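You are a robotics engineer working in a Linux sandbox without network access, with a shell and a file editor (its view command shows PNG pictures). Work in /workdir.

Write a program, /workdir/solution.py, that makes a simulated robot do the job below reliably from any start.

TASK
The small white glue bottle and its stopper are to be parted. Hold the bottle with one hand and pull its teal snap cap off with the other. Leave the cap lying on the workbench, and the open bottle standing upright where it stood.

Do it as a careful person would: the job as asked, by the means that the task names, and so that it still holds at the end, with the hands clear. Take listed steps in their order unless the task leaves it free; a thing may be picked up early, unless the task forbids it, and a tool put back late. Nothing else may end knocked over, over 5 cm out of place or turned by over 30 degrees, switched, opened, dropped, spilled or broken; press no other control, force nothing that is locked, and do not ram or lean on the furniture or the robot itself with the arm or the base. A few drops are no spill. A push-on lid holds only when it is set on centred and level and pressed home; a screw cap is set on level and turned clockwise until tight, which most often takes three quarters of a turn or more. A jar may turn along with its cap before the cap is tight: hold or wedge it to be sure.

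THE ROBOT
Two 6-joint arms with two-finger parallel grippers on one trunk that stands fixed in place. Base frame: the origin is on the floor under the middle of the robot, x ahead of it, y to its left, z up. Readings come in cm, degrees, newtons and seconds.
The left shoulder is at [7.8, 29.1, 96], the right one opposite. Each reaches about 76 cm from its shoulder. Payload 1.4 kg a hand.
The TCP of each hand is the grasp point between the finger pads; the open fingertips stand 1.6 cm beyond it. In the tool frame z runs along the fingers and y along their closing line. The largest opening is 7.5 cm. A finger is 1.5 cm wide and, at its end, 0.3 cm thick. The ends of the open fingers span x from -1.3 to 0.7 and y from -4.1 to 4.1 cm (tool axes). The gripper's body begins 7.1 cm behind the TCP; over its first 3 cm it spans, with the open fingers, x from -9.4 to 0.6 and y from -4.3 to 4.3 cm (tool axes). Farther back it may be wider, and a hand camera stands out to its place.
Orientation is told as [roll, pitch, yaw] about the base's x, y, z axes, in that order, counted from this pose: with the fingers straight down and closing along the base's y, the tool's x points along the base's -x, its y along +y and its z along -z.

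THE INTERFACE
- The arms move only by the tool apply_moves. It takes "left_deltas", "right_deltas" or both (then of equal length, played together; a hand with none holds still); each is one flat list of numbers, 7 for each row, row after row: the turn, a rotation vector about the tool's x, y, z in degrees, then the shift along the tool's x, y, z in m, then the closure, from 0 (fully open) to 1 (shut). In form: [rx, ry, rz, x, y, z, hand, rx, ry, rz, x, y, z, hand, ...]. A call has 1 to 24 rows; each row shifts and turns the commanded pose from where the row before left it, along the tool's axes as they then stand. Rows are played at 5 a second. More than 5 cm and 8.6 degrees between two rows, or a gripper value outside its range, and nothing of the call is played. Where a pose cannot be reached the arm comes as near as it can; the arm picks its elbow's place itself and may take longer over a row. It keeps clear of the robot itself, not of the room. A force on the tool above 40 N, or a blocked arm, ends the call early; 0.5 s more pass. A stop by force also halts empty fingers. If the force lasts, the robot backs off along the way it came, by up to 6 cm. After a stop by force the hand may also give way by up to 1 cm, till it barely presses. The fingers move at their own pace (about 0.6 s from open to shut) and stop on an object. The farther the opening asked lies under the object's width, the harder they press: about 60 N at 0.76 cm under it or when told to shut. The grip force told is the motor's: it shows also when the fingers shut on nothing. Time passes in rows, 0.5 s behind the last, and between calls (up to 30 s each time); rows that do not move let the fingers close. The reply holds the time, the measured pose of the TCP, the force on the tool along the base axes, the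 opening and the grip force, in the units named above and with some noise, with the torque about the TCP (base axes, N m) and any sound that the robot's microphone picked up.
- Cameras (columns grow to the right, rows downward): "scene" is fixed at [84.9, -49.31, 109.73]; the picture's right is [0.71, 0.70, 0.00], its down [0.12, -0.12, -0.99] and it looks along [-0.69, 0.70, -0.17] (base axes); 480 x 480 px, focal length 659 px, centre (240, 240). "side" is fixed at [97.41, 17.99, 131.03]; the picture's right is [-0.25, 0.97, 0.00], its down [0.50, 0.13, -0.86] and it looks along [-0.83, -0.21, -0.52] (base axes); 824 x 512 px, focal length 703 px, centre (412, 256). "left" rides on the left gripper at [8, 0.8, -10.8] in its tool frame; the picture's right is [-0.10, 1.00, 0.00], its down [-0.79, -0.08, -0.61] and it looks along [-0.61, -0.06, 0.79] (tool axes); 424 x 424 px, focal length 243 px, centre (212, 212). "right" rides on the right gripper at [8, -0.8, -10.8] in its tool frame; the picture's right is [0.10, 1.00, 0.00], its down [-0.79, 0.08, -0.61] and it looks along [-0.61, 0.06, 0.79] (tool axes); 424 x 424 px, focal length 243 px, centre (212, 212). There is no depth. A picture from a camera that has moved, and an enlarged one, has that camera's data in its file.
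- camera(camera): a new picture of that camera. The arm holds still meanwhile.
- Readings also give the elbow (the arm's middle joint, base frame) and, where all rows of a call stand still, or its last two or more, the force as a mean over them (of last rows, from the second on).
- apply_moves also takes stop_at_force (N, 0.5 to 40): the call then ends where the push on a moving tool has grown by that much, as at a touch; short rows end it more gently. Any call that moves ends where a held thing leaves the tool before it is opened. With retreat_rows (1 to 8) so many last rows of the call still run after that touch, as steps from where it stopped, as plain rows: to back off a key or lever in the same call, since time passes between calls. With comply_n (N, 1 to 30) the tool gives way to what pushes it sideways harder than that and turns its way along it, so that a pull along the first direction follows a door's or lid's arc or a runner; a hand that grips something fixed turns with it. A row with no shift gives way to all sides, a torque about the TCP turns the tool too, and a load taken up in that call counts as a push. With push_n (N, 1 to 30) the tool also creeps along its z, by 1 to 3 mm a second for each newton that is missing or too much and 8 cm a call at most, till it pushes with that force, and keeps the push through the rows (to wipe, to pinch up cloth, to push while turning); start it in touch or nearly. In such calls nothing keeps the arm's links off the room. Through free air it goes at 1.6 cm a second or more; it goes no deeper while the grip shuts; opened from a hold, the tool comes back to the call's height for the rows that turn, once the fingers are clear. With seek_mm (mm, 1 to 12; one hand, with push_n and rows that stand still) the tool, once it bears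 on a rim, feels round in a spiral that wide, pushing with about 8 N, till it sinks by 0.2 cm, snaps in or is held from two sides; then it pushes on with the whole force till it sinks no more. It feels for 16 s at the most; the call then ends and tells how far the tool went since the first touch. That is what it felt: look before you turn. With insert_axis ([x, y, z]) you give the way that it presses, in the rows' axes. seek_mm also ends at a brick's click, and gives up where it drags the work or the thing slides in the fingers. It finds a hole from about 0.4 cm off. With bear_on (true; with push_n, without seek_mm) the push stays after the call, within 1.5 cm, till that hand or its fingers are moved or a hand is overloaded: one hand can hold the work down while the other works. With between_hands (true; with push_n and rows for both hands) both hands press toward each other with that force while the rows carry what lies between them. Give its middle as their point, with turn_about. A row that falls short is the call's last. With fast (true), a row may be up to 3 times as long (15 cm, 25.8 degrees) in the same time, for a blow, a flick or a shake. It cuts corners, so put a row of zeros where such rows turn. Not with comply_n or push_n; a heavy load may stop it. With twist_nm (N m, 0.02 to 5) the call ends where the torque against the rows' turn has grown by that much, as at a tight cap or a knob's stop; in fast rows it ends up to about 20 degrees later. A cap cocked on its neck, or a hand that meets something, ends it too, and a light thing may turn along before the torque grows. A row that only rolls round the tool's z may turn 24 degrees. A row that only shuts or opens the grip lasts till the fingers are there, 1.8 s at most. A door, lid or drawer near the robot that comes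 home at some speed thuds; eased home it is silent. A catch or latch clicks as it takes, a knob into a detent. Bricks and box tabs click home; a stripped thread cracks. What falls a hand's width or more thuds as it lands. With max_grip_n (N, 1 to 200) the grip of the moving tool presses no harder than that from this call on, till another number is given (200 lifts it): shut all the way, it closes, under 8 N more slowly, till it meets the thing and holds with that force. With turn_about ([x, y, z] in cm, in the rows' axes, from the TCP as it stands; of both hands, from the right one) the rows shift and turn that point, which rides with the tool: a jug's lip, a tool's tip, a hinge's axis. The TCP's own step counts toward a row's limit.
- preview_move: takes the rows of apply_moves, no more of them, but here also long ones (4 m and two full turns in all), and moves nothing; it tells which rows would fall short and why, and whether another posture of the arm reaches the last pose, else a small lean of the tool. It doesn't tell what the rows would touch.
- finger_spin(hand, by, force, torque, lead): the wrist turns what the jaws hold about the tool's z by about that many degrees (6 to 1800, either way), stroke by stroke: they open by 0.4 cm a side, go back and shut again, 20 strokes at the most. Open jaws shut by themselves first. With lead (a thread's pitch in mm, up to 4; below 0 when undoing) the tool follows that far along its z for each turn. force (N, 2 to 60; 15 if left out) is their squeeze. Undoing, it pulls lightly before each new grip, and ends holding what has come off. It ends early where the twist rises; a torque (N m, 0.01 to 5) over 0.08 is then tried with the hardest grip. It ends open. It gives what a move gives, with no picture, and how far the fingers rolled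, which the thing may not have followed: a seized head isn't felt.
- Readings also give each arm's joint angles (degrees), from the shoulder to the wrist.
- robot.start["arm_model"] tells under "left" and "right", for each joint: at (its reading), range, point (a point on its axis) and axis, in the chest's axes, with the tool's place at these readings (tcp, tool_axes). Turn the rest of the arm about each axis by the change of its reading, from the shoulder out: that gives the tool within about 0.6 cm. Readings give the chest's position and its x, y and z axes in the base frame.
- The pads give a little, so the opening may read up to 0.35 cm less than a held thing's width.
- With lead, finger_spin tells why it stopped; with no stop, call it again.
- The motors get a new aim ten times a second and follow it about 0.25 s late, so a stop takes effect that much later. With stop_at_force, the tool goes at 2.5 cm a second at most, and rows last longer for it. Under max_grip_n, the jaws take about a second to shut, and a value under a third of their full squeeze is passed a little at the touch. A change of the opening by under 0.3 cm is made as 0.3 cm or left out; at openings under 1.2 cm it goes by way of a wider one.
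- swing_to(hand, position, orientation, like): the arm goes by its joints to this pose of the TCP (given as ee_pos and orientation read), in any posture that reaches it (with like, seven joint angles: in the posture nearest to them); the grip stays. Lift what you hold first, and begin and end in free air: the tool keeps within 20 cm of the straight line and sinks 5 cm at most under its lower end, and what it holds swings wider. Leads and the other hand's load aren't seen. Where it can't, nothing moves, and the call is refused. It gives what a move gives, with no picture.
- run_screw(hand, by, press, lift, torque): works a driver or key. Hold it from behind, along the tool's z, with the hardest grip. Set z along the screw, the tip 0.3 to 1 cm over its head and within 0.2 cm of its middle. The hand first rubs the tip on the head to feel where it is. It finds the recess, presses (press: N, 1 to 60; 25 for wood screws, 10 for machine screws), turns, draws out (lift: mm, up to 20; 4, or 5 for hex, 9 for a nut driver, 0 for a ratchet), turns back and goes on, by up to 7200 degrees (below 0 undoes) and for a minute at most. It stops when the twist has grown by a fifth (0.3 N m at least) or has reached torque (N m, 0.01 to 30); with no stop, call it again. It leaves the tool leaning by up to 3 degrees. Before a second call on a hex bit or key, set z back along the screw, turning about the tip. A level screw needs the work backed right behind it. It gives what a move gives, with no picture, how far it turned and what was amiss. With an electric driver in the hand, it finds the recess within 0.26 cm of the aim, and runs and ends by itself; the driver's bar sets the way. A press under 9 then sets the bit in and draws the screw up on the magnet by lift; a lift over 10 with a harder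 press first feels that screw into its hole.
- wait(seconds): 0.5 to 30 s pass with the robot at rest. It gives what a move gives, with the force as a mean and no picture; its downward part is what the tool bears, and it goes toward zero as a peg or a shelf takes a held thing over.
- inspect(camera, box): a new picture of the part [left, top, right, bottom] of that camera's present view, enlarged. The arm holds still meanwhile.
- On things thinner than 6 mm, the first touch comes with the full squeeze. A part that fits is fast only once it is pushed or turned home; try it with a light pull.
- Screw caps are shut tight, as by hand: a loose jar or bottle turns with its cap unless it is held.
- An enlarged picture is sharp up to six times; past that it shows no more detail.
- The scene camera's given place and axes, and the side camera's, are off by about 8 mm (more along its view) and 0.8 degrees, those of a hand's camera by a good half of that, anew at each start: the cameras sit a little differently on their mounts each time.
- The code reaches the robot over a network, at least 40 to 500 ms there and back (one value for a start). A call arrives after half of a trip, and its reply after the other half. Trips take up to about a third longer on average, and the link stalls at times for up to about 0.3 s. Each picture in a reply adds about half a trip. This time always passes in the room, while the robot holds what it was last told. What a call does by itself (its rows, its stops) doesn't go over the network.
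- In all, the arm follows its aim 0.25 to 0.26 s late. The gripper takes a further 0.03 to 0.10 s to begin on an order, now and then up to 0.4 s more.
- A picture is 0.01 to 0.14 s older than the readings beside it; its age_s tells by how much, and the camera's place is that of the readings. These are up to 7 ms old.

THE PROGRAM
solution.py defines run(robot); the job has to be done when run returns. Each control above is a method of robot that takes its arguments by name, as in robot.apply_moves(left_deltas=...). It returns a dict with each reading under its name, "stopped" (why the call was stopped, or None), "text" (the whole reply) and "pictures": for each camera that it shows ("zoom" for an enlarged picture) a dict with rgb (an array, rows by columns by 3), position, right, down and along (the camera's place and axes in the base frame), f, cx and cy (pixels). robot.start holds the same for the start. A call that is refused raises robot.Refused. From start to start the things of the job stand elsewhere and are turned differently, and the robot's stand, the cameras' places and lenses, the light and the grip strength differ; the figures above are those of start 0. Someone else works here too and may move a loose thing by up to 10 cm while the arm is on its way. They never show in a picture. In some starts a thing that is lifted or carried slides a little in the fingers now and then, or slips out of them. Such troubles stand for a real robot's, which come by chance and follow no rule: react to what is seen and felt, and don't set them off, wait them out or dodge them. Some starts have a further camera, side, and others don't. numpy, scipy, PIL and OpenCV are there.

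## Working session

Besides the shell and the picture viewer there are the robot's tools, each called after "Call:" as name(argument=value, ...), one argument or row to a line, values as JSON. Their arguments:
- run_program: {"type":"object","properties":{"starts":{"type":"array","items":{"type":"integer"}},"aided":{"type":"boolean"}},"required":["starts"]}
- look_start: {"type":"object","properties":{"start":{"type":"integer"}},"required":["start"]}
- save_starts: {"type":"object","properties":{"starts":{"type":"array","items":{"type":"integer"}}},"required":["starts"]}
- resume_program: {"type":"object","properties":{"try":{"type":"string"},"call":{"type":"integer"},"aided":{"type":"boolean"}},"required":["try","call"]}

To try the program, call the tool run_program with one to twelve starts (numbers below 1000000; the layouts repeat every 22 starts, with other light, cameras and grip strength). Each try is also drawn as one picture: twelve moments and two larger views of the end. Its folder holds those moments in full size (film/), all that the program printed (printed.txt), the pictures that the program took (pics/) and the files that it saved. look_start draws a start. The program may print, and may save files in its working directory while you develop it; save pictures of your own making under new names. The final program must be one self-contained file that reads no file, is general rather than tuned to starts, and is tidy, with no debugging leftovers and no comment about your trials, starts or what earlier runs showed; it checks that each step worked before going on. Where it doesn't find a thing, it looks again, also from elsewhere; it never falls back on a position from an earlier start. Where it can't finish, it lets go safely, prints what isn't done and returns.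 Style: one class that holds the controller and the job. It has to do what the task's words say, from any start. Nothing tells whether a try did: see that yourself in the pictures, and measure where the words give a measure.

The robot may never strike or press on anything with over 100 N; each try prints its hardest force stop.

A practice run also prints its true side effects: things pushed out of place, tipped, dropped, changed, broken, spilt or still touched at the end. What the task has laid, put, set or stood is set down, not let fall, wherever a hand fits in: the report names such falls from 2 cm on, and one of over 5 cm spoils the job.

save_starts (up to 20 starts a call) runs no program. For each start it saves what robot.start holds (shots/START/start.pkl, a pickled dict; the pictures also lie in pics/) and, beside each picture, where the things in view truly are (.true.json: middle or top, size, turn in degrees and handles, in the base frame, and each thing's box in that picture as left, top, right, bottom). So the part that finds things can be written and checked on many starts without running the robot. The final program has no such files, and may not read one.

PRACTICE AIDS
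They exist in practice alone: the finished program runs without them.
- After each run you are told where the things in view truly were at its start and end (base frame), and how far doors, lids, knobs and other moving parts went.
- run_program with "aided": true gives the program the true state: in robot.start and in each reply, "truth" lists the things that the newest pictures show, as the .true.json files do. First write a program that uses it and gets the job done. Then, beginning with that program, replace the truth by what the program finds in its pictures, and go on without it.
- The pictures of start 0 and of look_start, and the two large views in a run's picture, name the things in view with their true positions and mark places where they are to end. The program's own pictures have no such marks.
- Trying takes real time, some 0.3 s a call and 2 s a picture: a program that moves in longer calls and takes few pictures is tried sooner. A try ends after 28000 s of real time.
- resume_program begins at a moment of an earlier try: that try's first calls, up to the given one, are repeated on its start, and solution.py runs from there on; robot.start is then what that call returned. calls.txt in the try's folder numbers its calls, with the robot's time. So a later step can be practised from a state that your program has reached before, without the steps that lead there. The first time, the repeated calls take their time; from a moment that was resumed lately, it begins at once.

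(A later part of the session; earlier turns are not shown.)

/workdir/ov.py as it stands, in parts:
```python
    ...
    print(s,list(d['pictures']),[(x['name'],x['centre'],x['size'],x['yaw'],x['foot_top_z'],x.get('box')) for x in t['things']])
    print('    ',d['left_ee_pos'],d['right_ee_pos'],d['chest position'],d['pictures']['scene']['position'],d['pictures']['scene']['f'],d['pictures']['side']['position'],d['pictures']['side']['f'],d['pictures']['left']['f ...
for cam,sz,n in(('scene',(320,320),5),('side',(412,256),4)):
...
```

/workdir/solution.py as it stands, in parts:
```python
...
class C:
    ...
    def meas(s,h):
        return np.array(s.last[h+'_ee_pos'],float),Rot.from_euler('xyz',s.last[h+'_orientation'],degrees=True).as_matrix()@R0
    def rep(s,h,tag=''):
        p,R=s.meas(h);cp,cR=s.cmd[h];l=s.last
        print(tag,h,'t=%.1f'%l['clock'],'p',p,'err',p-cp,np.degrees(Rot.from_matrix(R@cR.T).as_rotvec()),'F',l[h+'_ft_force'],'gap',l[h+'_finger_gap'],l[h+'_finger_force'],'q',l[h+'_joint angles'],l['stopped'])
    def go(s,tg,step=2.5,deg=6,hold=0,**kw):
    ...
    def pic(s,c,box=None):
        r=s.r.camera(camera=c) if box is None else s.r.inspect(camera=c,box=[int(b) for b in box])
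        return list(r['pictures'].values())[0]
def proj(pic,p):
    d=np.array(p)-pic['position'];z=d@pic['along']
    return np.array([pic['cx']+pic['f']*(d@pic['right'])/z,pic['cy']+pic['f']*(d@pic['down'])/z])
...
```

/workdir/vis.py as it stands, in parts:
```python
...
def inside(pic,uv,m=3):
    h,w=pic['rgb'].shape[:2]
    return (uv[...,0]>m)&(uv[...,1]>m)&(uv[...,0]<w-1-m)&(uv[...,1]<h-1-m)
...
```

```bash
cd /workdir && cat > core.py <<'E'
"""Hold the glue bottle with one hand and pull its cap off with the other."""
import cv2
import numpy as np
from scipy.spatial.transform import Rotation

UP = np.array([0.0, 0.0, 1.0])
SIDE = {"left": 1, "right": -1}
OTHER = {"left": "right", "right": "left"}
FINGERS_DOWN = np.diag([-1.0, 1.0, -1.0])
FULL_GAP = 7.5
FINGERTIP = np.array([0.4, 3.9, 1.4])

BODY = np.array([(0, 1.3), (0.15, 1.4), (4.6, 1.4), (4.95, 1.32), (5.2, 1.18),
                 (5.45, 0.94), (5.6, 0.8), (6.45, 0.8), (6.6, 0.45)])
CAP = np.array([(6.601, 0.59), (9.22, 0.455), (9.4, 0.28)])
BAND = (3.37, 4.0)


def unit(v):
    return v / np.linalg.norm(v, axis=-1, keepdims=True)


def turn(rotvec):
    return Rotation.from_rotvec(rotvec).as_matrix()


def rotvec(matrix):
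    return Rotation.from_matrix(matrix).as_rotvec()


def levelling(up):
    """The smallest rotation that takes the base's z to `up`."""
    return Rotation.align_vectors([up], [UP])[0].as_matrix()


def direction(heading):
    return np.array([np.cos(np.radians(heading)), np.sin(np.radians(heading)), 0.0])


def attitude(heading, pitch):
    """Tool axes with a level closing line; pitch 0 points down, 90 along the heading."""
    return turn(np.radians(heading) * UP) @ turn([0, -np.radians(pitch), 0]) @ FINGERS_DOWN


def view_axes(pic):
    return np.array([pic["right"], pic["down"], pic["along"]])


def project(pic, points):
    q = (points - pic["position"]) @ view_axes(pic).T
    return q[..., :2] / np.maximum(q[..., 2:], 1e-3) * pic["f"] + [pic["cx"] - 0.5, pic["cy"] - 0.5]


def ray(pic, uv):
    uv = (np.asarray(uv, float) - [pic["cx"] - 0.5, pic["cy"] - 0.5]) / pic["f"]
    return unit(np.concatenate([uv, np.ones_like(uv[..., :1])], -1) @ view_axes(pic))


def in_view(pic, uv, margin=3):
    height, width = pic["rgb"].shape[:2]
    return ((uv > margin) & (uv < np.array([width, height]) - 1 - margin)).all(-1)


def sample(image, uv):
    """Interpolated image values on a (rows, columns, 2) grid of pixel positions."""
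    return cv2.remap(image, uv.astype(np.float32), None, cv2.INTER_LINEAR,
                     borderMode=cv2.BORDER_REPLICATE)


class Uncapper:
    def __init__(self, robot):
        self.robot = robot
        self.state = robot.start
        self.aim = {hand: self.tool(hand) for hand in SIDE}
        self.closure = {hand: 0.0 for hand in SIDE}
        self.mount = {hand: np.zeros(3) for hand in SIDE}
        self.views = dict(robot.start["pictures"])
        self.foot = {}
        self.up = {name: UP for name in self.views}
        self.capped = True

    # ---- arms ----

    def tool(self, hand):
        angles = Rotation.from_euler("xyz", self.state[hand + "_orientation"], degrees=True)
        return np.array(self.state[hand + "_ee_pos"], float), angles.as_matrix() @ FINGERS_DOWN

    def gap(self, hand):
        return self.state[hand + "_finger_gap"]

    def shoulder(self, hand):
        return np.array(self.state["chest position"]) + [6.0, 30.0 * SIDE[hand], 0.0]

    def bearing(self, hand, point):
        x, y, _ = point - self.shoulder(hand)
        return np.degrees(np.arctan2(y, x))

    def reaches(self, hand, position, axes, spare=0.8):
        upper, fore, crank = 26.4, 25.2, np.radians(13.8)
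        wrist = position + axes @ [-4.4, 0, -16.6] - self.shoulder(hand)
        out = unit(wrist * [1, 1, 0])
        link = unit(np.array([axes[:, 2] @ out, axes[2, 2]]))
        span = np.array([wrist @ out - 2.0, wrist[2]]) - 7.4 * link
        length = np.linalg.norm(span)
        if length > 51.3 - spare:
            return False
        bend = np.arccos((length ** 2 + fore ** 2 - upper ** 2) / (2 * length * fore))
        pitch = np.arctan2(span[1], span[0]) - bend - crank - np.arctan2(link[1], link[0])
        return abs(np.degrees(pitch)) < 86

    def move(self, goals, step=2.5, degrees=6.0, **options):
        """Take the commanded poses along straight lines; False if the move was stopped."""
        count = 1
        for hand, (position, axes) in goals.items():
            start, start_axes = self.aim[hand]
            count = max(count, np.linalg.norm(position - start) / step,
                        np.degrees(np.linalg.norm(rotvec(start_axes.T @ axes))) / degrees)
        count = int(np.ceil(count))
        rows = {}
        for hand, (position, axes) in goals.items():
            start, start_axes = self.aim[hand]
            spin, shift = rotvec(start_axes.T @ axes) / count, (position - start) / count / 100
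            rows[hand] = [[*np.degrees(spin), *shift @ start_axes @ turn(spin * i), self.closure[hand]]
                          for i in range(count)] + [[0] * 6 + [self.closure[hand]]]
            self.aim[hand] = position, axes
        for first in range(0, count + 1, 24):
            deltas = {hand + "_deltas": np.ravel(rows[hand][first:first + 24]).tolist() for hand in rows}
            self.state = self.robot.apply_moves(**deltas, **options)
            if self.state["stopped"]:
                self.aim.update({hand: self.tool(hand) for hand in goals})
                return False
        return True

    def shift(self, hand, offset, **options):
        position, axes = self.aim[hand]
        return self.move({hand: (position + offset, axes)}, **options)

    def place(self, hand, position, axes, tolerance=0.2, tries=4, **options):
        """Bring the measured pose to the goal, making up for the joints' give."""
        for _ in range(tries):
            now, now_axes = self.tool(hand)
            if np.linalg.norm(position - now) < tolerance and np.linalg.norm(rotvec(axes @ now_axes.T)) < 0.025:
                break
            aim, aim_axes = self.aim[hand]
            if not self.move({hand: (aim + position - now, axes @ now_axes.T @ aim_axes)}, **options):
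                return False
        return True

    def fingers(self, hand, gap, force=None):
        self.closure[hand] = 1 - gap / FULL_GAP
        options = {} if force is None else {"max_grip_n": force}
        self.state = self.robot.apply_moves(**{hand + "_deltas": ([0] * 6 + [self.closure[hand]]) * 3}, **options)
        return self.gap(hand)

    # ---- pictures ----

    def picture(self, camera, box=None):
        if box is None:
            pic = self.robot.camera(camera=camera)["pictures"][camera]
        else:
            pic = self.robot.inspect(camera=camera, box=[int(v) for v in box])["pictures"]["zoom"]
        return self.developed(camera, pic)

    def developed(self, camera, pic):
        pic = dict(pic)
        if camera in SIDE:
            pic["position"] = pic["position"] + self.tool(camera)[1] @ self.mount[camera]
        image = cv2.GaussianBlur(pic["rgb"].astype(np.float32), (0, 0), 0.8)
        r, g, b = image.transpose(2, 0, 1)
        pic["teal"] = (g - r - np.maximum(0, b - g) - 0.5 * np.maximum(0, r - b)) / (g + 12)
        pic["soft"] = np.sqrt(image + 8)
        pic["grey"] = image.mean(2)
        return pic

    def close_up(self, camera, point, radius):
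        """An enlarged picture of the ball of that radius about the point."""
        view = self.views[camera]
        if camera in SIDE:
            then = np.array(self.robot.start[camera + "_ee_pos"])
            angles = Rotation.from_euler("xyz", self.robot.start[camera + "_orientation"], degrees=True)
            position, axes = self.tool(camera)
            point = then + angles.as_matrix() @ FINGERS_DOWN @ axes.T @ (point - position)
        size = np.array(view["rgb"].shape[1::-1])
        depth = max((point - view["position"]) @ view["along"], 5.0)
        half = np.clip(radius * view["f"] / depth, 40, size.min() / 2)
        centre = np.clip(project(view, point), half, size - half)
        return self.picture(camera, [*centre - half, *centre + half])

    def outline(self, pic, foot, axis, above):
        """The bottle's visible edges: points, outward normals, and which have teal inside."""
        profile = np.vstack([BODY, CAP]) if self.capped else BODY

        def radius(z):
            return np.interp(z, profile[:, 0], profile[:, 1], left=0, right=0)

        def ring(z, r, sign, teal, count, span, middle=0.0):
            return [(z, r, middle + a, 0, sign, teal) for a in np.linspace(-span, span, count)]

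        eye = pic["position"] - foot
        eye_height = eye @ axis
        distance = np.linalg.norm(eye - eye_height * axis)
        front = (eye - eye_height * axis) / distance
        rows = ring(BAND[0], 1.4, -1, 1, 13, 1.1) + ring(BAND[1], 1.4, 1, 1, 13, 1.1)
        rows += ring(0.03, 1.33, -1, 0, 11, 0.9)
        heights = np.r_[0.3:3.2:0.2, 3.5:3.9:0.12, 4.15:5.5:0.15, 5.75:6.4:0.15]
        if self.capped:
            heights = np.r_[heights, 6.8:9.15:0.13]
            top = max(CAP[1:], key=lambda zr: zr[0] + zr[1] * abs(eye_height - 9.3) / distance)
            rows += ring(*CAP[0], -1, 1, 9, 0.9) + ring(*top, 1, 1, 9, 0.7, np.pi * (eye_height > 9.3))
        for z in heights:
            slope = (radius(z + 0.01) - radius(z - 0.01)) / 0.02
            cosine = (radius(z) + slope * (eye_height - z)) / distance
            if abs(cosine) < 0.95:
                teal = z > CAP[0, 0] or BAND[0] < z < BAND[1]
                rows += [(z, radius(z), side * np.arccos(cosine), 1, -slope, teal) for side in (1, -1)]
        z, r, angle, is_flank, rise, teal = np.array(rows, float).T[..., None]
        radial = np.cos(angle) * front + np.sin(angle) * np.cross(axis, front)
        points = foot + z * axis + r * radial
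        sight = unit(points - pic["position"])
        across = np.cross(sight, np.cross(axis, radial))
        across *= np.sign(across @ axis)[:, None] * rise
        normals = np.where(is_flank > 0, radial + rise * axis, across)
        path = points[:, None] - sight[:, None] * np.arange(0.15, 3, 0.15)[:, None] - foot
        path_z = path @ axis
        hidden = np.linalg.norm(path - path_z[..., None] * axis, axis=-1) < radius(path_z) - 0.04
        keep = ~hidden.any(1) & (z[:, 0] >= above) & in_view(pic, project(pic, points))
        return points[keep], unit(normals[keep]), teal[keep, 0] > 0

    @staticmethod
    def edge_offsets(pic, points, normals, teal, reach, teal_only):
        """How far (cm) the picture's edge lies outside each outline point, and how clear it is."""
        uv = project(pic, points)
        outward = project(pic, points + 0.01 * normals) - uv
        scale = np.linalg.norm(outward, axis=1) / 0.01
        width = max(reach * np.median(scale), 2.0)
        steps = np.arange(-np.ceil(width) - 1.5, np.ceil(width) + 1.51, 0.5)
        lines = uv[:, None] + unit(outward)[:, None] * steps[:, None]
        colour, tealness = sample(pic["soft"], lines), sample(pic["teal"], lines)
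        contrast = np.linalg.norm(colour[:, 4:] - colour[:, :-4], axis=-1)
        drop = np.maximum(tealness[:, :-4] - tealness[:, 4:], 0)
        edge = 12 * drop if teal_only else np.where(teal[:, None], contrast / 2 + 6 * drop, contrast)
        steps = steps[3:-3]
        peak = (edge[:, 1:-1] >= edge[:, 2:]) & (edge[:, 1:-1] > edge[:, :-2])
        best = np.argmax(peak * np.sqrt(edge[:, 1:-1]) * np.exp(-0.5 * (steps / width) ** 2), 1)
        each = np.arange(len(points))
        a, b, c = (edge[each, best + i] for i in range(3))
        found = peak[each, best]
        fine = found * 0.25 * (a - c) / np.minimum(a - 2 * b + c, -1e-6)
        return (steps[best] + fine) / scale, found * np.minimum(b, 1) ** 2, np.median(scale)

    def fit_bottle(self, pic, foot, up, lean, above):
        """Draw the bottle's outline onto the picture's edges; gives (score, foot, axis)."""
        axis, middle = up, 5.5 if self.capped else 3.5
        for stage, reach in enumerate((0.7, 0.5, 0.3, 0.2, 0.2, 0.14, 0.1, 0.08, 0.08)):
            points, normals, teal = self.outline(pic, foot, axis, above)
            teal_only = stage < 4
            if teal.sum() < 15:
                return 0.0, foot, axis
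            if teal_only:
                points, normals, teal = points[teal], normals[teal], teal[teal]
            offsets, clarity, scale = self.edge_offsets(pic, points, normals, teal, reach, teal_only)
            pivot = foot + middle * axis
            first = unit(np.cross(axis, pivot - pic["position"]))
            tilts = np.array([first, np.cross(axis, first)])
            jacobian = np.c_[normals, np.cross(points - pivot, normals) @ tilts.T]
            prior = np.diag([0.02] * 3 + [lean ** -2] * 2)
            upright = np.r_[0, 0, 0, tilts @ np.cross(axis, up)]
            change, spread = np.zeros(5), max(reach / 3, 0.67 / scale, 0.025)
            for _ in range(5):
                weights = clarity / (1 + ((offsets - jacobian @ change) / spread) ** 2) ** 2 / (2.5 * spread) ** 2
                weighted = jacobian.T * weights
                change = np.linalg.solve(weighted @ jacobian + prior, weighted @ offsets + prior @ upright)
            axis = turn(change[3:] @ tilts) @ axis
            foot = pivot + change[:3] - middle * axis
        good = (np.abs(offsets - jacobian @ change) < max(0.06, 1 / scale)) & (clarity > 0.25)
        return (2 * good[teal].mean() + good[~teal].sum() / max((~teal).sum(), 10)) / 3, foot, axis

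    @staticmethod
    def tealness(pic, foot, axis, heights, radius):
        """How teal the bottle's near side is at those heights."""
        front = unit(np.cross(axis, np.cross(pic["position"] - foot, axis)))
        angles = np.linspace(-0.9, 0.9, 7)[:, None]
        ring = radius * (np.cos(angles) * front + np.sin(angles) * np.cross(axis, front))
        uv = project(pic, foot + np.array(heights)[:, None, None] * axis + ring)
        return np.percentile(sample(pic["teal"], uv) * in_view(pic, uv, 0), 60)

    @staticmethod
    def teal_patches(pic):
        for level in (0.13, 0.22, 0.33):
            _, labels, stats, _ = cv2.connectedComponentsWithStats((pic["teal"] > level).astype(np.uint8))
            for i in np.argsort(-stats[1:, cv2.CC_STAT_AREA])[:12] + 1:
                if stats[i, cv2.CC_STAT_AREA] >= 14:
                    yield np.argwhere(labels == i)[:, ::-1]

    def bottle_guesses(self, pic, up):
        """Where the foot would be if a teal patch were the cap, or the label's band."""
        guesses = []
        for pixels in self.teal_patches(pic):
            rays = ray(pic, pixels)
            sight = unit(rays.mean(0))
            sideways = unit(np.cross(up, sight))
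            tall, wide = (np.ptp(np.percentile(rays @ axis, [1, 99])) + 1 / pic["f"]
                          for axis in (np.cross(sight, sideways), sideways))
            steep = abs(sight @ up)
            flat = np.sqrt(1 - steep ** 2)
            if self.capped and 1.1 < tall / wide < 5:
                foot = pic["position"] + sight * (2.72 * flat + 0.9 * steep) / tall - 7.95 * up
            elif 1.5 < wide / tall < 7:
                foot = pic["position"] + sight * (2.75 / wide - 1.1 * flat) + 1.1 * np.cross(sideways, up) - 3.68 * up
            else:
                continue
            if all(np.linalg.norm(foot - g) > 0.04 * np.linalg.norm(foot - pic["position"]) for g in guesses):
                guesses.append(foot)
        return guesses

    def find_bottle(self, camera, pic, near, within, above=0.0):
        """The best upright bottle in the picture not farther than `within` from `near`, or None."""
        up, lean = self.up[camera], 0.05 if camera in SIDE else 0.015
        fits = []
        for guess in self.bottle_guesses(pic, up) + [near]:
            if np.linalg.norm(guess - near) > within + 0.3 * np.linalg.norm(near - pic["position"]):
                continue
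            score, foot, axis = self.fit_bottle(pic, guess, up, lean, above)
            marked = (self.tealness(pic, foot, axis, (7.1, 7.6, 8.1, 8.6), 0.5) if self.capped
                      else self.tealness(pic, foot, axis, (3.47, 3.9), 1.4))
            plain = self.tealness(pic, foot, axis, (4.3, 4.6, 4.9), 1.38)
            if score > 0.45 and marked > max(0.12, plain + 0.1) and axis @ UP > 0.95 and np.linalg.norm(foot - near) < within:
                fits.append((score, foot, axis))
        return max(fits, key=lambda fit: fit[0], default=None)

    def sight(self, camera, within=14.0, above=0.0):
        """Look for the bottle about where this camera expects it; gives how far off it was, or None."""
        expected = self.foot[camera]
        pic = self.close_up(camera, expected + 4.7 * UP, 8.0)
        fit = self.find_bottle(camera, pic, expected, within, above)
        if fit is None or np.linalg.norm(fit[1] - expected) > 4:
            fit = self.find_bottle(camera, self.picture(camera), expected, within, above) or fit
            if fit is None:
                return None
            fit = self.find_bottle(camera, self.close_up(camera, fit[1] + 4.7 * UP, 8.0), fit[1], 6.0, above)
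            if fit is None:
                return None
        _, self.foot[camera], self.up[camera] = fit
        return np.linalg.norm(self.foot[camera] - expected)

    @staticmethod
    def find_fingertip(pic, point, side):
        """The pixel of a dark fingertip against the bench, or None."""
        scale = pic["f"] / np.linalg.norm(point - pic["position"])
        half = int(0.9 * scale)
        y, x = np.mgrid[-half:half + 1, -half:half + 1] / scale
        wedge = (y > 0) & (x * side > -0.12 - 0.1 * y) & (x * side < 0.12 + 0.5 * y)
        kernel = np.where(wedge, -1 / wedge.sum(), 1 / (~wedge).sum()).astype(np.float32)
        response = cv2.filter2D(np.log(pic["grey"] + 15), -1, kernel)
        pixels = np.indices(response.shape).transpose(1, 2, 0)[..., ::-1]
        response[np.linalg.norm(pixels - project(pic, point), axis=-1) > 1.3 * scale] = -9
        steps = np.arange(-60, 60) * 0.01 * scale
        grid = pixels.reshape(-1, 2)[response.argmax()] + np.stack(np.meshgrid(steps, steps), -1)
        patch = sample(pic["grey"], grid)
        dark = patch < (np.median(patch[:30]) + patch[95:, 50:70].mean()) / 2
        labels = cv2.connectedComponents(dark.astype(np.uint8))[1]
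        if response.max() < 0.5 or not dark[100, 60]:
            return None
        rows, columns = np.nonzero(labels == labels[100, 60])
        end = rows < np.percentile(rows, 0.5) + 25
        if rows.min() < 5 or np.ptp(columns[end]) > 60:
            return None
        return grid[rows[end], columns[end]].mean(0)

    def calibrate(self, hand):
        """Find where the hand's camera really sits, from its view of the two open fingertips."""
        position, axes = self.tool(hand)
        pic = self.close_up(hand, position + axes @ (FINGERTIP * [1, 0, 1]), 5.9)
        lhs, rhs = [], []
        for side in (-1, 1):
            tip = position + axes @ (FINGERTIP * [1, side, 1])
            pixel = self.find_fingertip(pic, tip, side)
            if pixel is None:
                return False
            across = np.eye(3) - np.outer(ray(pic, pixel), ray(pic, pixel))
            lhs.append(across)
            rhs.append(across @ (tip - pic["position"]))
        offset, misfit = np.linalg.lstsq(np.vstack(lhs), np.concatenate(rhs), rcond=None)[:2]
        if misfit[0] > 0.15 ** 2 or np.linalg.norm(offset) > 2.2:
            return False
        self.mount[hand] = self.mount[hand] + axes.T @ offset
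        return True

    def find_edge(self, hand):
        """The bench's front edge: its distance from the bottle and the heading square to it."""
        pic, foot, up = self.picture(hand), self.foot[hand], self.up[hand]
        light = np.log(pic["grey"] + 10)
        depths, along = np.arange(-26, -0.9, 0.1), np.arange(-16, 16.1, 0.5)
        best = (0.0, None, None)
        for heading in np.arange(-20, 20.1, 0.5):
            inward = levelling(up) @ direction(heading)
            uv = project(pic, foot + depths[:, None, None] * inward + along[:, None] * np.cross(up, inward))
            values, visible = sample(light, uv), in_view(pic, uv)
            visible = visible[8:] & visible[:-8]
            rise = np.clip(values[8:] - values[:-8], -0.1, 1) + np.clip(values[5:-3] - values[3:-5], -0.1, 1)
            scores = (rise * visible).sum(1) / np.maximum(visible.sum(1), 20)
            if scores.max() > best[0]:
                best = scores.max(), -depths[scores.argmax() + 4], heading
        return best[1:] if best[0] > 0.4 else None
E
cat > dev.py <<'E'


import pickle
np.set_printoptions(precision=2,suppress=True,linewidth=220)
class Dev(Uncapper):
    def __init__(self,robot):
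        self.logf=open('log.txt','w');self.n=0;self.data=[]
        super().__init__(robot)
    def log(self,*a): print(*a,file=self.logf,flush=True)
    def rep(self,h,tag):
        p,R=self.tool(h);cp,cR=self.aim[h];l=self.state
        self.log(tag,h[0],'t%.0f'%l['clock'],p,'lag',p-cp,np.round(np.degrees(rotvec(R@cR.T)),1),'F',l[h+'_ft_force'],'gap',l[h+'_finger_gap'],l[h+'_finger_force'],'q5',l[h+'_joint angles'][4],l['stopped'] or '',*[f'{k}:{v}' for k,v in l.items() if 'sound' in k or 'hear' in k])
    def move(self,goals,*a,**k):
        r=super().move(goals,*a,**k)
        for h in goals:self.rep(h,'mv')
        if not r:self.log(self.state['text'].split('\n')[0])
        return r
    def place(self,hand,position,axes,*a,**k):
        r=super().place(hand,position,axes,*a,**k);self.log('  placed',self.tool(hand)[0]-position);return r
    def fingers(self,hand,*a,**k):
        r=super().fingers(hand,*a,**k);self.rep(hand,'fingers');return r
    def picture(self,camera,box=None):
        pic=super().picture(camera,box);self.n+=1;pic['n']=self.n;return pic
    def find_bottle(self,camera,pic,near,within,above=0.):
        f=super().find_bottle(camera,pic,near,within,above)
        im=pic['rgb'][...,::-1].copy()
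        if f is not None:
            P,N,t=self.outline(pic,f[1],f[2],above)
            for u,tt in zip(project(pic,P),t): cv2.circle(im,tuple(map(int,np.round(u*8))),6,(0,0,255) if tt else (255,0,0),-1,cv2.LINE_AA,3)
        cv2.imwrite('fit_%02d_%s.jpg'%(pic.get('n',0),camera),im[::-1,::-1] if camera in SIDE else im)
        self.data.append(dict(camera=camera,pic={k:v for k,v in pic.items() if k not in('teal','soft','grey')},near=near,within=within,above=above,up=self.up[camera],capped=self.capped,fit=f))
        self.log('FIT',pic.get('n'),camera,None if f is None else ('%.2f'%f[0],f[1],'d',f[1]+5*f[2]-near-5*self.up[camera],np.round(np.degrees(f[2][:2]),1)))
        return f
    def calibrate(self,hand):
        r=super().calibrate(hand);self.log('CAL',hand,r,self.mount[hand]);return r
    def find_edge(self,hand):
        r=super().find_edge(hand);self.log('EDGE',r);return r
    def save(self):
        pickle.dump({k:getattr(self,k) for k in self.__dict__ if k not in('robot','logf','data','views')},open('state.pkl','wb'))
E
cat > exp4.py <<'E'

class X(Dev):
    def pose_at(self,hand,heading,pitch,height,back):
        level=levelling(self.up[hand])
        return self.foot[hand]+level@(height*UP-back*direction(heading)),level@attitude(heading,pitch)
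    def fit_pose(self,hand,heading,pitches,height,back):
        for p in pitches:
            g=self.pose_at(hand,heading,p,height,back)
            if self.reaches(hand,*g): return g
        raise RuntimeError('reach')
    def go(self):
        pic=self.developed('scene',self.views['scene'])
        self.foot['scene']=self.find_bottle('scene',pic,np.array([62,0,78.]),45)[1]
        self.sight('scene');foot=self.foot['scene']
        self.move({h:(np.array([foot[0]-20,foot[1]+22*s,foot[2]+22]),attitude(0,22)) for h,s in SIDE.items()})
        for h in SIDE: self.calibrate(h);self.foot[h]=foot
        B='left' if foot[1]>0 else 'right';A=OTHER[B]
        hd=self.bearing(B,foot)
        self.move({B:self.pose_at(B,hd,54,9,11)});self.sight(B);d,eh=self.find_edge(B)
        self.move({B:self.pose_at(B,-65*SIDE[B],65,12,13)})
        hd=-40*SIDE[A]
        self.move({A:self.pose_at(A,hd,70,10,11)});self.sight(A)
        for height,back in((5,6),(2.4,4),(2.2,3),(2.2,.5)):
            self.place(A,*self.fit_pose(A,hd,range(90,70,-2),height,back));self.sight(A,above=3)
        self.fingers(A,0,25);self.sight(A,above=3);self.sight(B)
        self.fingers(B,3.4)
        for height,back in((8.2,6),(8.2,3),(8.2,.5)):
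            self.place(B,*self.fit_pose(B,-65*SIDE[B],[68],height,back));self.sight(B,above=3)
        self.picture('side');self.close_up('scene',foot+8*UP,12)
        self.fingers(B,0,25);self.sight(B,above=3)
        self.save()
        for i in range(14):
            ok=self.shift(B,UP*1.,step=.5);self.rep(A,'   ')
            if i%2: self.close_up('scene',foot+8*UP,12)
            if not ok or self.tool(B)[0][2]-self.tool(A)[0][2]>10: break
        self.picture(B);self.picture(A)
def run(robot): X(robot).go()
E
cat core.py dev.py exp4.py > solution.py
```

```text
(no output)
```

Call:
run_program(
  starts=[0],
)

```text
start 0: the program ran to its end; ended at 72 s after 65 calls; force stops 0; side effects: glue is still touched; glue/cap is still touched; picture: runs/007_start0/film.png
truly, at the start (base frame, cm): instant glue bottle middle [55.8, 0.0, 82.3], turned -90.0 degrees; glue cap middle [55.8, 0.0, 86.0], turned -90.0 degrees
truly, at the end (base frame, cm): instant glue bottle middle [55.8, -1.6, 88.9], turned -90.0 degrees; glue cap middle [55.7, -1.7, 92.6], turned -98.0 degrees; small powder cup middle [86.0, 12.8, 79.6], turned -90.0 degrees; pipe lamp body middle [84.6, 25.9, 83.6], turned -114.0 degrees
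```

```bash
cd /workdir && ls && cat core.py
```

```text
clr.py
core.py
dev.py
ds.py
exp1.py
exp2.py
exp3.py
exp4.py
fits.pkl
g1.py
kin.py
lib0.py
mont.py
ov.py
pics
runs
shots
solution.py
start0
t1.py
t2.py
t3.py
t4.py
vis.py
"""Hold the glue bottle with one hand and pull its cap off with the other."""
import cv2
import numpy as np
from scipy.spatial.transform import Rotation

UP = np.array([0.0, 0.0, 1.0])
SIDE = {"left": 1, "right": -1}
OTHER = {"left": "right", "right": "left"}
FINGERS_DOWN = np.diag([-1.0, 1.0, -1.0])
FULL_GAP = 7.5
FINGERTIP = np.array([0.4, 3.9, 1.4])

BODY = np.array([(0, 1.3), (0.15, 1.4), (4.6, 1.4), (4.95, 1.32), (5.2, 1.18),
                 (5.45, 0.94), (5.6, 0.8), (6.45, 0.8), (6.6, 0.45)])
CAP = np.array([(6.601, 0.59), (9.22, 0.455), (9.4, 0.28)])
BAND = (3.37, 4.0)


def unit(v):
    return v / np.linalg.norm(v, axis=-1, keepdims=True)


def turn(rotvec):
    return Rotation.from_rotvec(rotvec).as_matrix()


def rotvec(matrix):
    return Rotation.from_matrix(matrix).as_rotvec()


def levelling(up):
    """The smallest rotation that takes the base's z to `up`."""
    return Rotation.align_vectors([up], [UP])[0].as_matrix()


def direction(heading):
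    return np.array([np.cos(np.radians(heading)), np.sin(np.radians(heading)), 0.0])


def attitude(heading, pitch):
    """Tool axes with a level closing line; pitch 0 points down, 90 along the heading."""
    return turn(np.radians(heading) * UP) @ turn([0, -np.radians(pitch), 0]) @ FINGERS_DOWN


def view_axes(pic):
    return np.array([pic["right"], pic["down"], pic["along"]])


def project(pic, points):
    q = (points - pic["position"]) @ view_axes(pic).T
    return q[..., :2] / np.maximum(q[..., 2:], 1e-3) * pic["f"] + [pic["cx"] - 0.5, pic["cy"] - 0.5]


def ray(pic, uv):
    uv = (np.asarray(uv, float) - [pic["cx"] - 0.5, pic["cy"] - 0.5]) / pic["f"]
    return unit(np.concatenate([uv, np.ones_like(uv[..., :1])], -1) @ view_axes(pic))


def in_view(pic, uv, margin=3):
    height, width = pic["rgb"].shape[:2]
    return ((uv > margin) & (uv < np.array([width, height]) - 1 - margin)).all(-1)


def sample(image, uv):
    """Interpolated image values on a (rows, columns, 2) grid of pixel positions."""
    return cv2.remap(image, uv.astype(np.float32), None, cv2.INTER_LINEAR,
                     borderMode=cv2.BORDER_REPLICATE)


class Uncapper:
    def __init__(self, robot):
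        self.robot = robot
        self.state = robot.start
        self.aim = {hand: self.tool(hand) for hand in SIDE}
        self.closure = {hand: 0.0 for hand in SIDE}
        self.mount = {hand: np.zeros(3) for hand in SIDE}
        self.views = dict(robot.start["pictures"])
        self.foot = {}
        self.up = {name: UP for name in self.views}
        self.capped = True

    # ---- arms ----

    def tool(self, hand):
        angles = Rotation.from_euler("xyz", self.state[hand + "_orientation"], degrees=True)
        return np.array(self.state[hand + "_ee_pos"], float), angles.as_matrix() @ FINGERS_DOWN

    def gap(self, hand):
        return self.state[hand + "_finger_gap"]

    def shoulder(self, hand):
        return np.array(self.state["chest position"]) + [6.0, 30.0 * SIDE[hand], 0.0]

    def bearing(self, hand, point):
        x, y, _ = point - self.shoulder(hand)
        return np.degrees(np.arctan2(y, x))

    def reaches(self, hand, position, axes, spare=0.8):
        upper, fore, crank = 26.4, 25.2, np.radians(13.8)
        wrist = position + axes @ [-4.4, 0, -16.6] - self.shoulder(hand)
        out = unit(wrist * [1, 1, 0])
        link = unit(np.array([axes[:, 2] @ out, axes[2, 2]]))
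        span = np.array([wrist @ out - 2.0, wrist[2]]) - 7.4 * link
        length = np.linalg.norm(span)
        if length > 51.3 - spare:
            return False
        bend = np.arccos((length ** 2 + fore ** 2 - upper ** 2) / (2 * length * fore))
        pitch = np.arctan2(span[1], span[0]) - bend - crank - np.arctan2(link[1], link[0])
        return abs(np.degrees(pitch)) < 86

    def move(self, goals, step=2.5, degrees=6.0, **options):
        """Take the commanded poses along straight lines; False if the move was stopped."""
        count = 1
        for hand, (position, axes) in goals.items():
            start, start_axes = self.aim[hand]
            count = max(count, np.linalg.norm(position - start) / step,
                        np.degrees(np.linalg.norm(rotvec(start_axes.T @ axes))) / degrees)
        count = int(np.ceil(count))
        rows = {}
        for hand, (position, axes) in goals.items():
            start, start_axes = self.aim[hand]
            spin, shift = rotvec(start_axes.T @ axes) / count, (position - start) / count / 100
            rows[hand] = [[*np.degrees(spin), *shift @ start_axes @ turn(spin * i), self.closure[hand]]
                          for i in range(count)] + [[0] * 6 + [self.closure[hand]]]
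            self.aim[hand] = position, axes
        for first in range(0, count + 1, 24):
            deltas = {hand + "_deltas": np.ravel(rows[hand][first:first + 24]).tolist() for hand in rows}
            self.state = self.robot.apply_moves(**deltas, **options)
            if self.state["stopped"]:
                self.aim.update({hand: self.tool(hand) for hand in goals})
                return False
        return True

    def shift(self, hand, offset, **options):
        position, axes = self.aim[hand]
        return self.move({hand: (position + offset, axes)}, **options)

    def place(self, hand, position, axes, tolerance=0.2, tries=4, **options):
        """Bring the measured pose to the goal, making up for the joints' give."""
        for _ in range(tries):
            now, now_axes = self.tool(hand)
            if np.linalg.norm(position - now) < tolerance and np.linalg.norm(rotvec(axes @ now_axes.T)) < 0.025:
                break
            aim, aim_axes = self.aim[hand]
            if not self.move({hand: (aim + position - now, axes @ now_axes.T @ aim_axes)}, **options):
                return False
        return True

    def fingers(self, hand, gap, force=None):
        self.closure[hand] = 1 - gap / FULL_GAP
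        options = {} if force is None else {"max_grip_n": force}
        self.state = self.robot.apply_moves(**{hand + "_deltas": ([0] * 6 + [self.closure[hand]]) * 3}, **options)
        return self.gap(hand)

    # ---- pictures ----

    def picture(self, camera, box=None):
        if box is None:
            pic = self.robot.camera(camera=camera)["pictures"][camera]
        else:
            pic = self.robot.inspect(camera=camera, box=[int(v) for v in box])["pictures"]["zoom"]
        return self.developed(camera, pic)

    def developed(self, camera, pic):
        pic = dict(pic)
        if camera in SIDE:
            pic["position"] = pic["position"] + self.tool(camera)[1] @ self.mount[camera]
        image = cv2.GaussianBlur(pic["rgb"].astype(np.float32), (0, 0), 0.8)
        r, g, b = image.transpose(2, 0, 1)
        pic["teal"] = (g - r - np.maximum(0, b - g) - 0.5 * np.maximum(0, r - b)) / (g + 12)
        pic["soft"] = np.sqrt(image + 8)
        pic["grey"] = image.mean(2)
        return pic

    def close_up(self, camera, point, radius):
        """An enlarged picture of the ball of that radius about the point."""
        view = self.views[camera]
        if camera in SIDE:
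            then = np.array(self.robot.start[camera + "_ee_pos"])
            angles = Rotation.from_euler("xyz", self.robot.start[camera + "_orientation"], degrees=True)
            position, axes = self.tool(camera)
            point = then + angles.as_matrix() @ FINGERS_DOWN @ axes.T @ (point - position)
        size = np.array(view["rgb"].shape[1::-1])
        depth = max((point - view["position"]) @ view["along"], 5.0)
        half = np.clip(radius * view["f"] / depth, 40, size.min() / 2)
        centre = np.clip(project(view, point), half, size - half)
        return self.picture(camera, [*centre - half, *centre + half])

    def outline(self, pic, foot, axis, above):
        """The bottle's visible edges: points, outward normals, and which have teal inside."""
        profile = np.vstack([BODY, CAP]) if self.capped else BODY

        def radius(z):
            return np.interp(z, profile[:, 0], profile[:, 1], left=0, right=0)

        def ring(z, r, sign, teal, count, span, middle=0.0):
            return [(z, r, middle + a, 0, sign, teal) for a in np.linspace(-span, span, count)]

        eye = pic["position"] - foot
        eye_height = eye @ axis
        distance = np.linalg.norm(eye - eye_height * axis)
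        front = (eye - eye_height * axis) / distance
        rows = ring(BAND[0], 1.4, -1, 1, 13, 1.1) + ring(BAND[1], 1.4, 1, 1, 13, 1.1)
        rows += ring(0.03, 1.33, -1, 0, 11, 0.9)
        heights = np.r_[0.3:3.2:0.2, 3.5:3.9:0.12, 4.15:5.5:0.15, 5.75:6.4:0.15]
        if self.capped:
            heights = np.r_[heights, 6.8:9.15:0.13]
            top = max(CAP[1:], key=lambda zr: zr[0] + zr[1] * abs(eye_height - 9.3) / distance)
            rows += ring(*CAP[0], -1, 1, 9, 0.9) + ring(*top, 1, 1, 9, 0.7, np.pi * (eye_height > 9.3))
        for z in heights:
            slope = (radius(z + 0.01) - radius(z - 0.01)) / 0.02
            cosine = (radius(z) + slope * (eye_height - z)) / distance
            if abs(cosine) < 0.95:
                teal = z > CAP[0, 0] or BAND[0] < z < BAND[1]
                rows += [(z, radius(z), side * np.arccos(cosine), 1, -slope, teal) for side in (1, -1)]
        z, r, angle, is_flank, rise, teal = np.array(rows, float).T[..., None]
        radial = np.cos(angle) * front + np.sin(angle) * np.cross(axis, front)
        points = foot + z * axis + r * radial
        sight = unit(points - pic["position"])
        across = np.cross(sight, np.cross(axis, radial))
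        across *= np.sign(across @ axis)[:, None] * rise
        normals = np.where(is_flank > 0, radial + rise * axis, across)
        path = points[:, None] - sight[:, None] * np.arange(0.15, 3, 0.15)[:, None] - foot
        path_z = path @ axis
        hidden = np.linalg.norm(path - path_z[..., None] * axis, axis=-1) < radius(path_z) - 0.04
        keep = ~hidden.any(1) & (z[:, 0] >= above) & in_view(pic, project(pic, points))
        return points[keep], unit(normals[keep]), teal[keep, 0] > 0

    @staticmethod
    def edge_offsets(pic, points, normals, teal, reach, teal_only):
        """How far (cm) the picture's edge lies outside each outline point, and how clear it is."""
        uv = project(pic, points)
        outward = project(pic, points + 0.01 * normals) - uv
        scale = np.linalg.norm(outward, axis=1) / 0.01
        width = max(reach * np.median(scale), 2.0)
        steps = np.arange(-np.ceil(width) - 1.5, np.ceil(width) + 1.51, 0.5)
        lines = uv[:, None] + unit(outward)[:, None] * steps[:, None]
        colour, tealness = sample(pic["soft"], lines), sample(pic["teal"], lines)
        contrast = np.linalg.norm(colour[:, 4:] - colour[:, :-4], axis=-1)
        drop = np.maximum(tealness[:, :-4] - tealness[:, 4:], 0)
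        edge = 12 * drop if teal_only else np.where(teal[:, None], contrast / 2 + 6 * drop, contrast)
        steps = steps[3:-3]
        peak = (edge[:, 1:-1] >= edge[:, 2:]) & (edge[:, 1:-1] > edge[:, :-2])
        best = np.argmax(peak * np.sqrt(edge[:, 1:-1]) * np.exp(-0.5 * (steps / width) ** 2), 1)
        each = np.arange(len(points))
        a, b, c = (edge[each, best + i] for i in range(3))
        found = peak[each, best]
        fine = found * 0.25 * (a - c) / np.minimum(a - 2 * b + c, -1e-6)
        return (steps[best] + fine) / scale, found * np.minimum(b, 1) ** 2, np.median(scale)

    def fit_bottle(self, pic, foot, up, lean, above):
        """Draw the bottle's outline onto the picture's edges; gives (score, foot, axis)."""
        axis, middle = up, 5.5 if self.capped else 3.5
        for stage, reach in enumerate((0.7, 0.5, 0.3, 0.2, 0.2, 0.14, 0.1, 0.08, 0.08)):
            points, normals, teal = self.outline(pic, foot, axis, above)
            teal_only = stage < 4
            if teal.sum() < 15:
                return 0.0, foot, axis
            if teal_only:
                points, normals, teal = points[teal], normals[teal], teal[teal]
            offsets, clarity, scale = self.edge_offsets(pic, points, normals, teal, reach, teal_only)
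            pivot = foot + middle * axis
            first = unit(np.cross(axis, pivot - pic["position"]))
            tilts = np.array([first, np.cross(axis, first)])
            jacobian = np.c_[normals, np.cross(points - pivot, normals) @ tilts.T]
            prior = np.diag([0.02] * 3 + [lean ** -2] * 2)
            upright = np.r_[0, 0, 0, tilts @ np.cross(axis, up)]
            change, spread = np.zeros(5), max(reach / 3, 0.67 / scale, 0.025)
            for _ in range(5):
                weights = clarity / (1 + ((offsets - jacobian @ change) / spread) ** 2) ** 2 / (2.5 * spread) ** 2
                weighted = jacobian.T * weights
                change = np.linalg.solve(weighted @ jacobian + prior, weighted @ offsets + prior @ upright)
            axis = turn(change[3:] @ tilts) @ axis
            foot = pivot + change[:3] - middle * axis
        good = (np.abs(offsets - jacobian @ change) < max(0.06, 1 / scale)) & (clarity > 0.25)
        return (2 * good[teal].mean() + good[~teal].sum() / max((~teal).sum(), 10)) / 3, foot, axis

    @staticmethod
    def tealness(pic, foot, axis, heights, radius):
        """How teal the bottle's near side is at those heights."""
        front = unit(np.cross(axis, np.cross(pic["position"] - foot, axis)))
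        angles = np.linspace(-0.9, 0.9, 7)[:, None]
        ring = radius * (np.cos(angles) * front + np.sin(angles) * np.cross(axis, front))
        uv = project(pic, foot + np.array(heights)[:, None, None] * axis + ring)
        return np.percentile(sample(pic["teal"], uv) * in_view(pic, uv, 0), 60)

    @staticmethod
    def teal_patches(pic):
        for level in (0.13, 0.22, 0.33):
            _, labels, stats, _ = cv2.connectedComponentsWithStats((pic["teal"] > level).astype(np.uint8))
            for i in np.argsort(-stats[1:, cv2.CC_STAT_AREA])[:12] + 1:
                if stats[i, cv2.CC_STAT_AREA] >= 14:
                    yield np.argwhere(labels == i)[:, ::-1]

    def bottle_guesses(self, pic, up):
        """Where the foot would be if a teal patch were the cap, or the label's band."""
        guesses = []
        for pixels in self.teal_patches(pic):
            rays = ray(pic, pixels)
            sight = unit(rays.mean(0))
            sideways = unit(np.cross(up, sight))
            tall, wide = (np.ptp(np.percentile(rays @ axis, [1, 99])) + 1 / pic["f"]
                          for axis in (np.cross(sight, sideways), sideways))
            steep = abs(sight @ up)
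            flat = np.sqrt(1 - steep ** 2)
            if self.capped and 1.1 < tall / wide < 5:
                foot = pic["position"] + sight * (2.72 * flat + 0.9 * steep) / tall - 7.95 * up
            elif 1.5 < wide / tall < 7:
                foot = pic["position"] + sight * (2.75 / wide - 1.1 * flat) + 1.1 * np.cross(sideways, up) - 3.68 * up
            else:
                continue
            if all(np.linalg.norm(foot - g) > 0.04 * np.linalg.norm(foot - pic["position"]) for g in guesses):
                guesses.append(foot)
        return guesses

    def find_bottle(self, camera, pic, near, within, above=0.0):
        """The best upright bottle in the picture not farther than `within` from `near`, or None."""
        up, lean = self.up[camera], 0.05 if camera in SIDE else 0.015
        fits = []
        for guess in self.bottle_guesses(pic, up) + [near]:
            if np.linalg.norm(guess - near) > within + 0.3 * np.linalg.norm(near - pic["position"]):
                continue
            score, foot, axis = self.fit_bottle(pic, guess, up, lean, above)
            marked = (self.tealness(pic, foot, axis, (7.1, 7.6, 8.1, 8.6), 0.5) if self.capped
                      else self.tealness(pic, foot, axis, (3.47, 3.9), 1.4))
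            plain = self.tealness(pic, foot, axis, (4.3, 4.6, 4.9), 1.38)
            if score > 0.45 and marked > max(0.12, plain + 0.1) and axis @ UP > 0.95 and np.linalg.norm(foot - near) < within:
                fits.append((score, foot, axis))
        return max(fits, key=lambda fit: fit[0], default=None)

    def sight(self, camera, within=14.0, above=0.0):
        """Look for the bottle about where this camera expects it; gives how far off it was, or None."""
        expected = self.foot[camera]
        pic = self.close_up(camera, expected + 4.7 * UP, 8.0)
        fit = self.find_bottle(camera, pic, expected, within, above)
        if fit is None or np.linalg.norm(fit[1] - expected) > 4:
            fit = self.find_bottle(camera, self.picture(camera), expected, within, above) or fit
            if fit is None:
                return None
            fit = self.find_bottle(camera, self.close_up(camera, fit[1] + 4.7 * UP, 8.0), fit[1], 6.0, above)
            if fit is None:
                return None
        _, self.foot[camera], self.up[camera] = fit
        return np.linalg.norm(self.foot[camera] - expected)

    @staticmethod
    def find_fingertip(pic, point, side):
        """The pixel of a dark fingertip against the bench, or None."""
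        scale = pic["f"] / np.linalg.norm(point - pic["position"])
        half = int(0.9 * scale)
        y, x = np.mgrid[-half:half + 1, -half:half + 1] / scale
        wedge = (y > 0) & (x * side > -0.12 - 0.1 * y) & (x * side < 0.12 + 0.5 * y)
        kernel = np.where(wedge, -1 / wedge.sum(), 1 / (~wedge).sum()).astype(np.float32)
        response = cv2.filter2D(np.log(pic["grey"] + 15), -1, kernel)
        pixels = np.indices(response.shape).transpose(1, 2, 0)[..., ::-1]
        response[np.linalg.norm(pixels - project(pic, point), axis=-1) > 1.3 * scale] = -9
        steps = np.arange(-60, 60) * 0.01 * scale
        grid = pixels.reshape(-1, 2)[response.argmax()] + np.stack(np.meshgrid(steps, steps), -1)
        patch = sample(pic["grey"], grid)
        dark = patch < (np.median(patch[:30]) + patch[95:, 50:70].mean()) / 2
        labels = cv2.connectedComponents(dark.astype(np.uint8))[1]
        if response.max() < 0.5 or not dark[100, 60]:
            return None
        rows, columns = np.nonzero(labels == labels[100, 60])
        end = rows < np.percentile(rows, 0.5) + 25
        if rows.min() < 5 or np.ptp(columns[end]) > 60:
            return None
        return grid[rows[end], columns[end]].mean(0)

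    def calibrate(self, hand):
        """Find where the hand's camera really sits, from its view of the two open fingertips."""
        position, axes = self.tool(hand)
        pic = self.close_up(hand, position + axes @ (FINGERTIP * [1, 0, 1]), 5.9)
        lhs, rhs = [], []
        for side in (-1, 1):
            tip = position + axes @ (FINGERTIP * [1, side, 1])
            pixel = self.find_fingertip(pic, tip, side)
            if pixel is None:
                return False
            across = np.eye(3) - np.outer(ray(pic, pixel), ray(pic, pixel))
            lhs.append(across)
            rhs.append(across @ (tip - pic["position"]))
        offset, misfit = np.linalg.lstsq(np.vstack(lhs), np.concatenate(rhs), rcond=None)[:2]
        if misfit[0] > 0.15 ** 2 or np.linalg.norm(offset) > 2.2:
            return False
        self.mount[hand] = self.mount[hand] + axes.T @ offset
        return True

    def find_edge(self, hand):
        """The bench's front edge: its distance from the bottle and the heading square to it."""
        pic, foot, up = self.picture(hand), self.foot[hand], self.up[hand]
        light = np.log(pic["grey"] + 10)
        depths, along = np.arange(-26, -0.9, 0.1), np.arange(-16, 16.1, 0.5)
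        best = (0.0, None, None)
        for heading in np.arange(-20, 20.1, 0.5):
            inward = levelling(up) @ direction(heading)
            uv = project(pic, foot + depths[:, None, None] * inward + along[:, None] * np.cross(up, inward))
            values, visible = sample(light, uv), in_view(pic, uv)
            visible = visible[8:] & visible[:-8]
            rise = np.clip(values[8:] - values[:-8], -0.1, 1) + np.clip(values[5:-3] - values[3:-5], -0.1, 1)
            scores = (rise * visible).sum(1) / np.maximum(visible.sum(1), 20)
            if scores.max() > best[0]:
                best = scores.max(), -depths[scores.argmax() + 4], heading
        return best[1:] if best[0] > 0.4 else None
```

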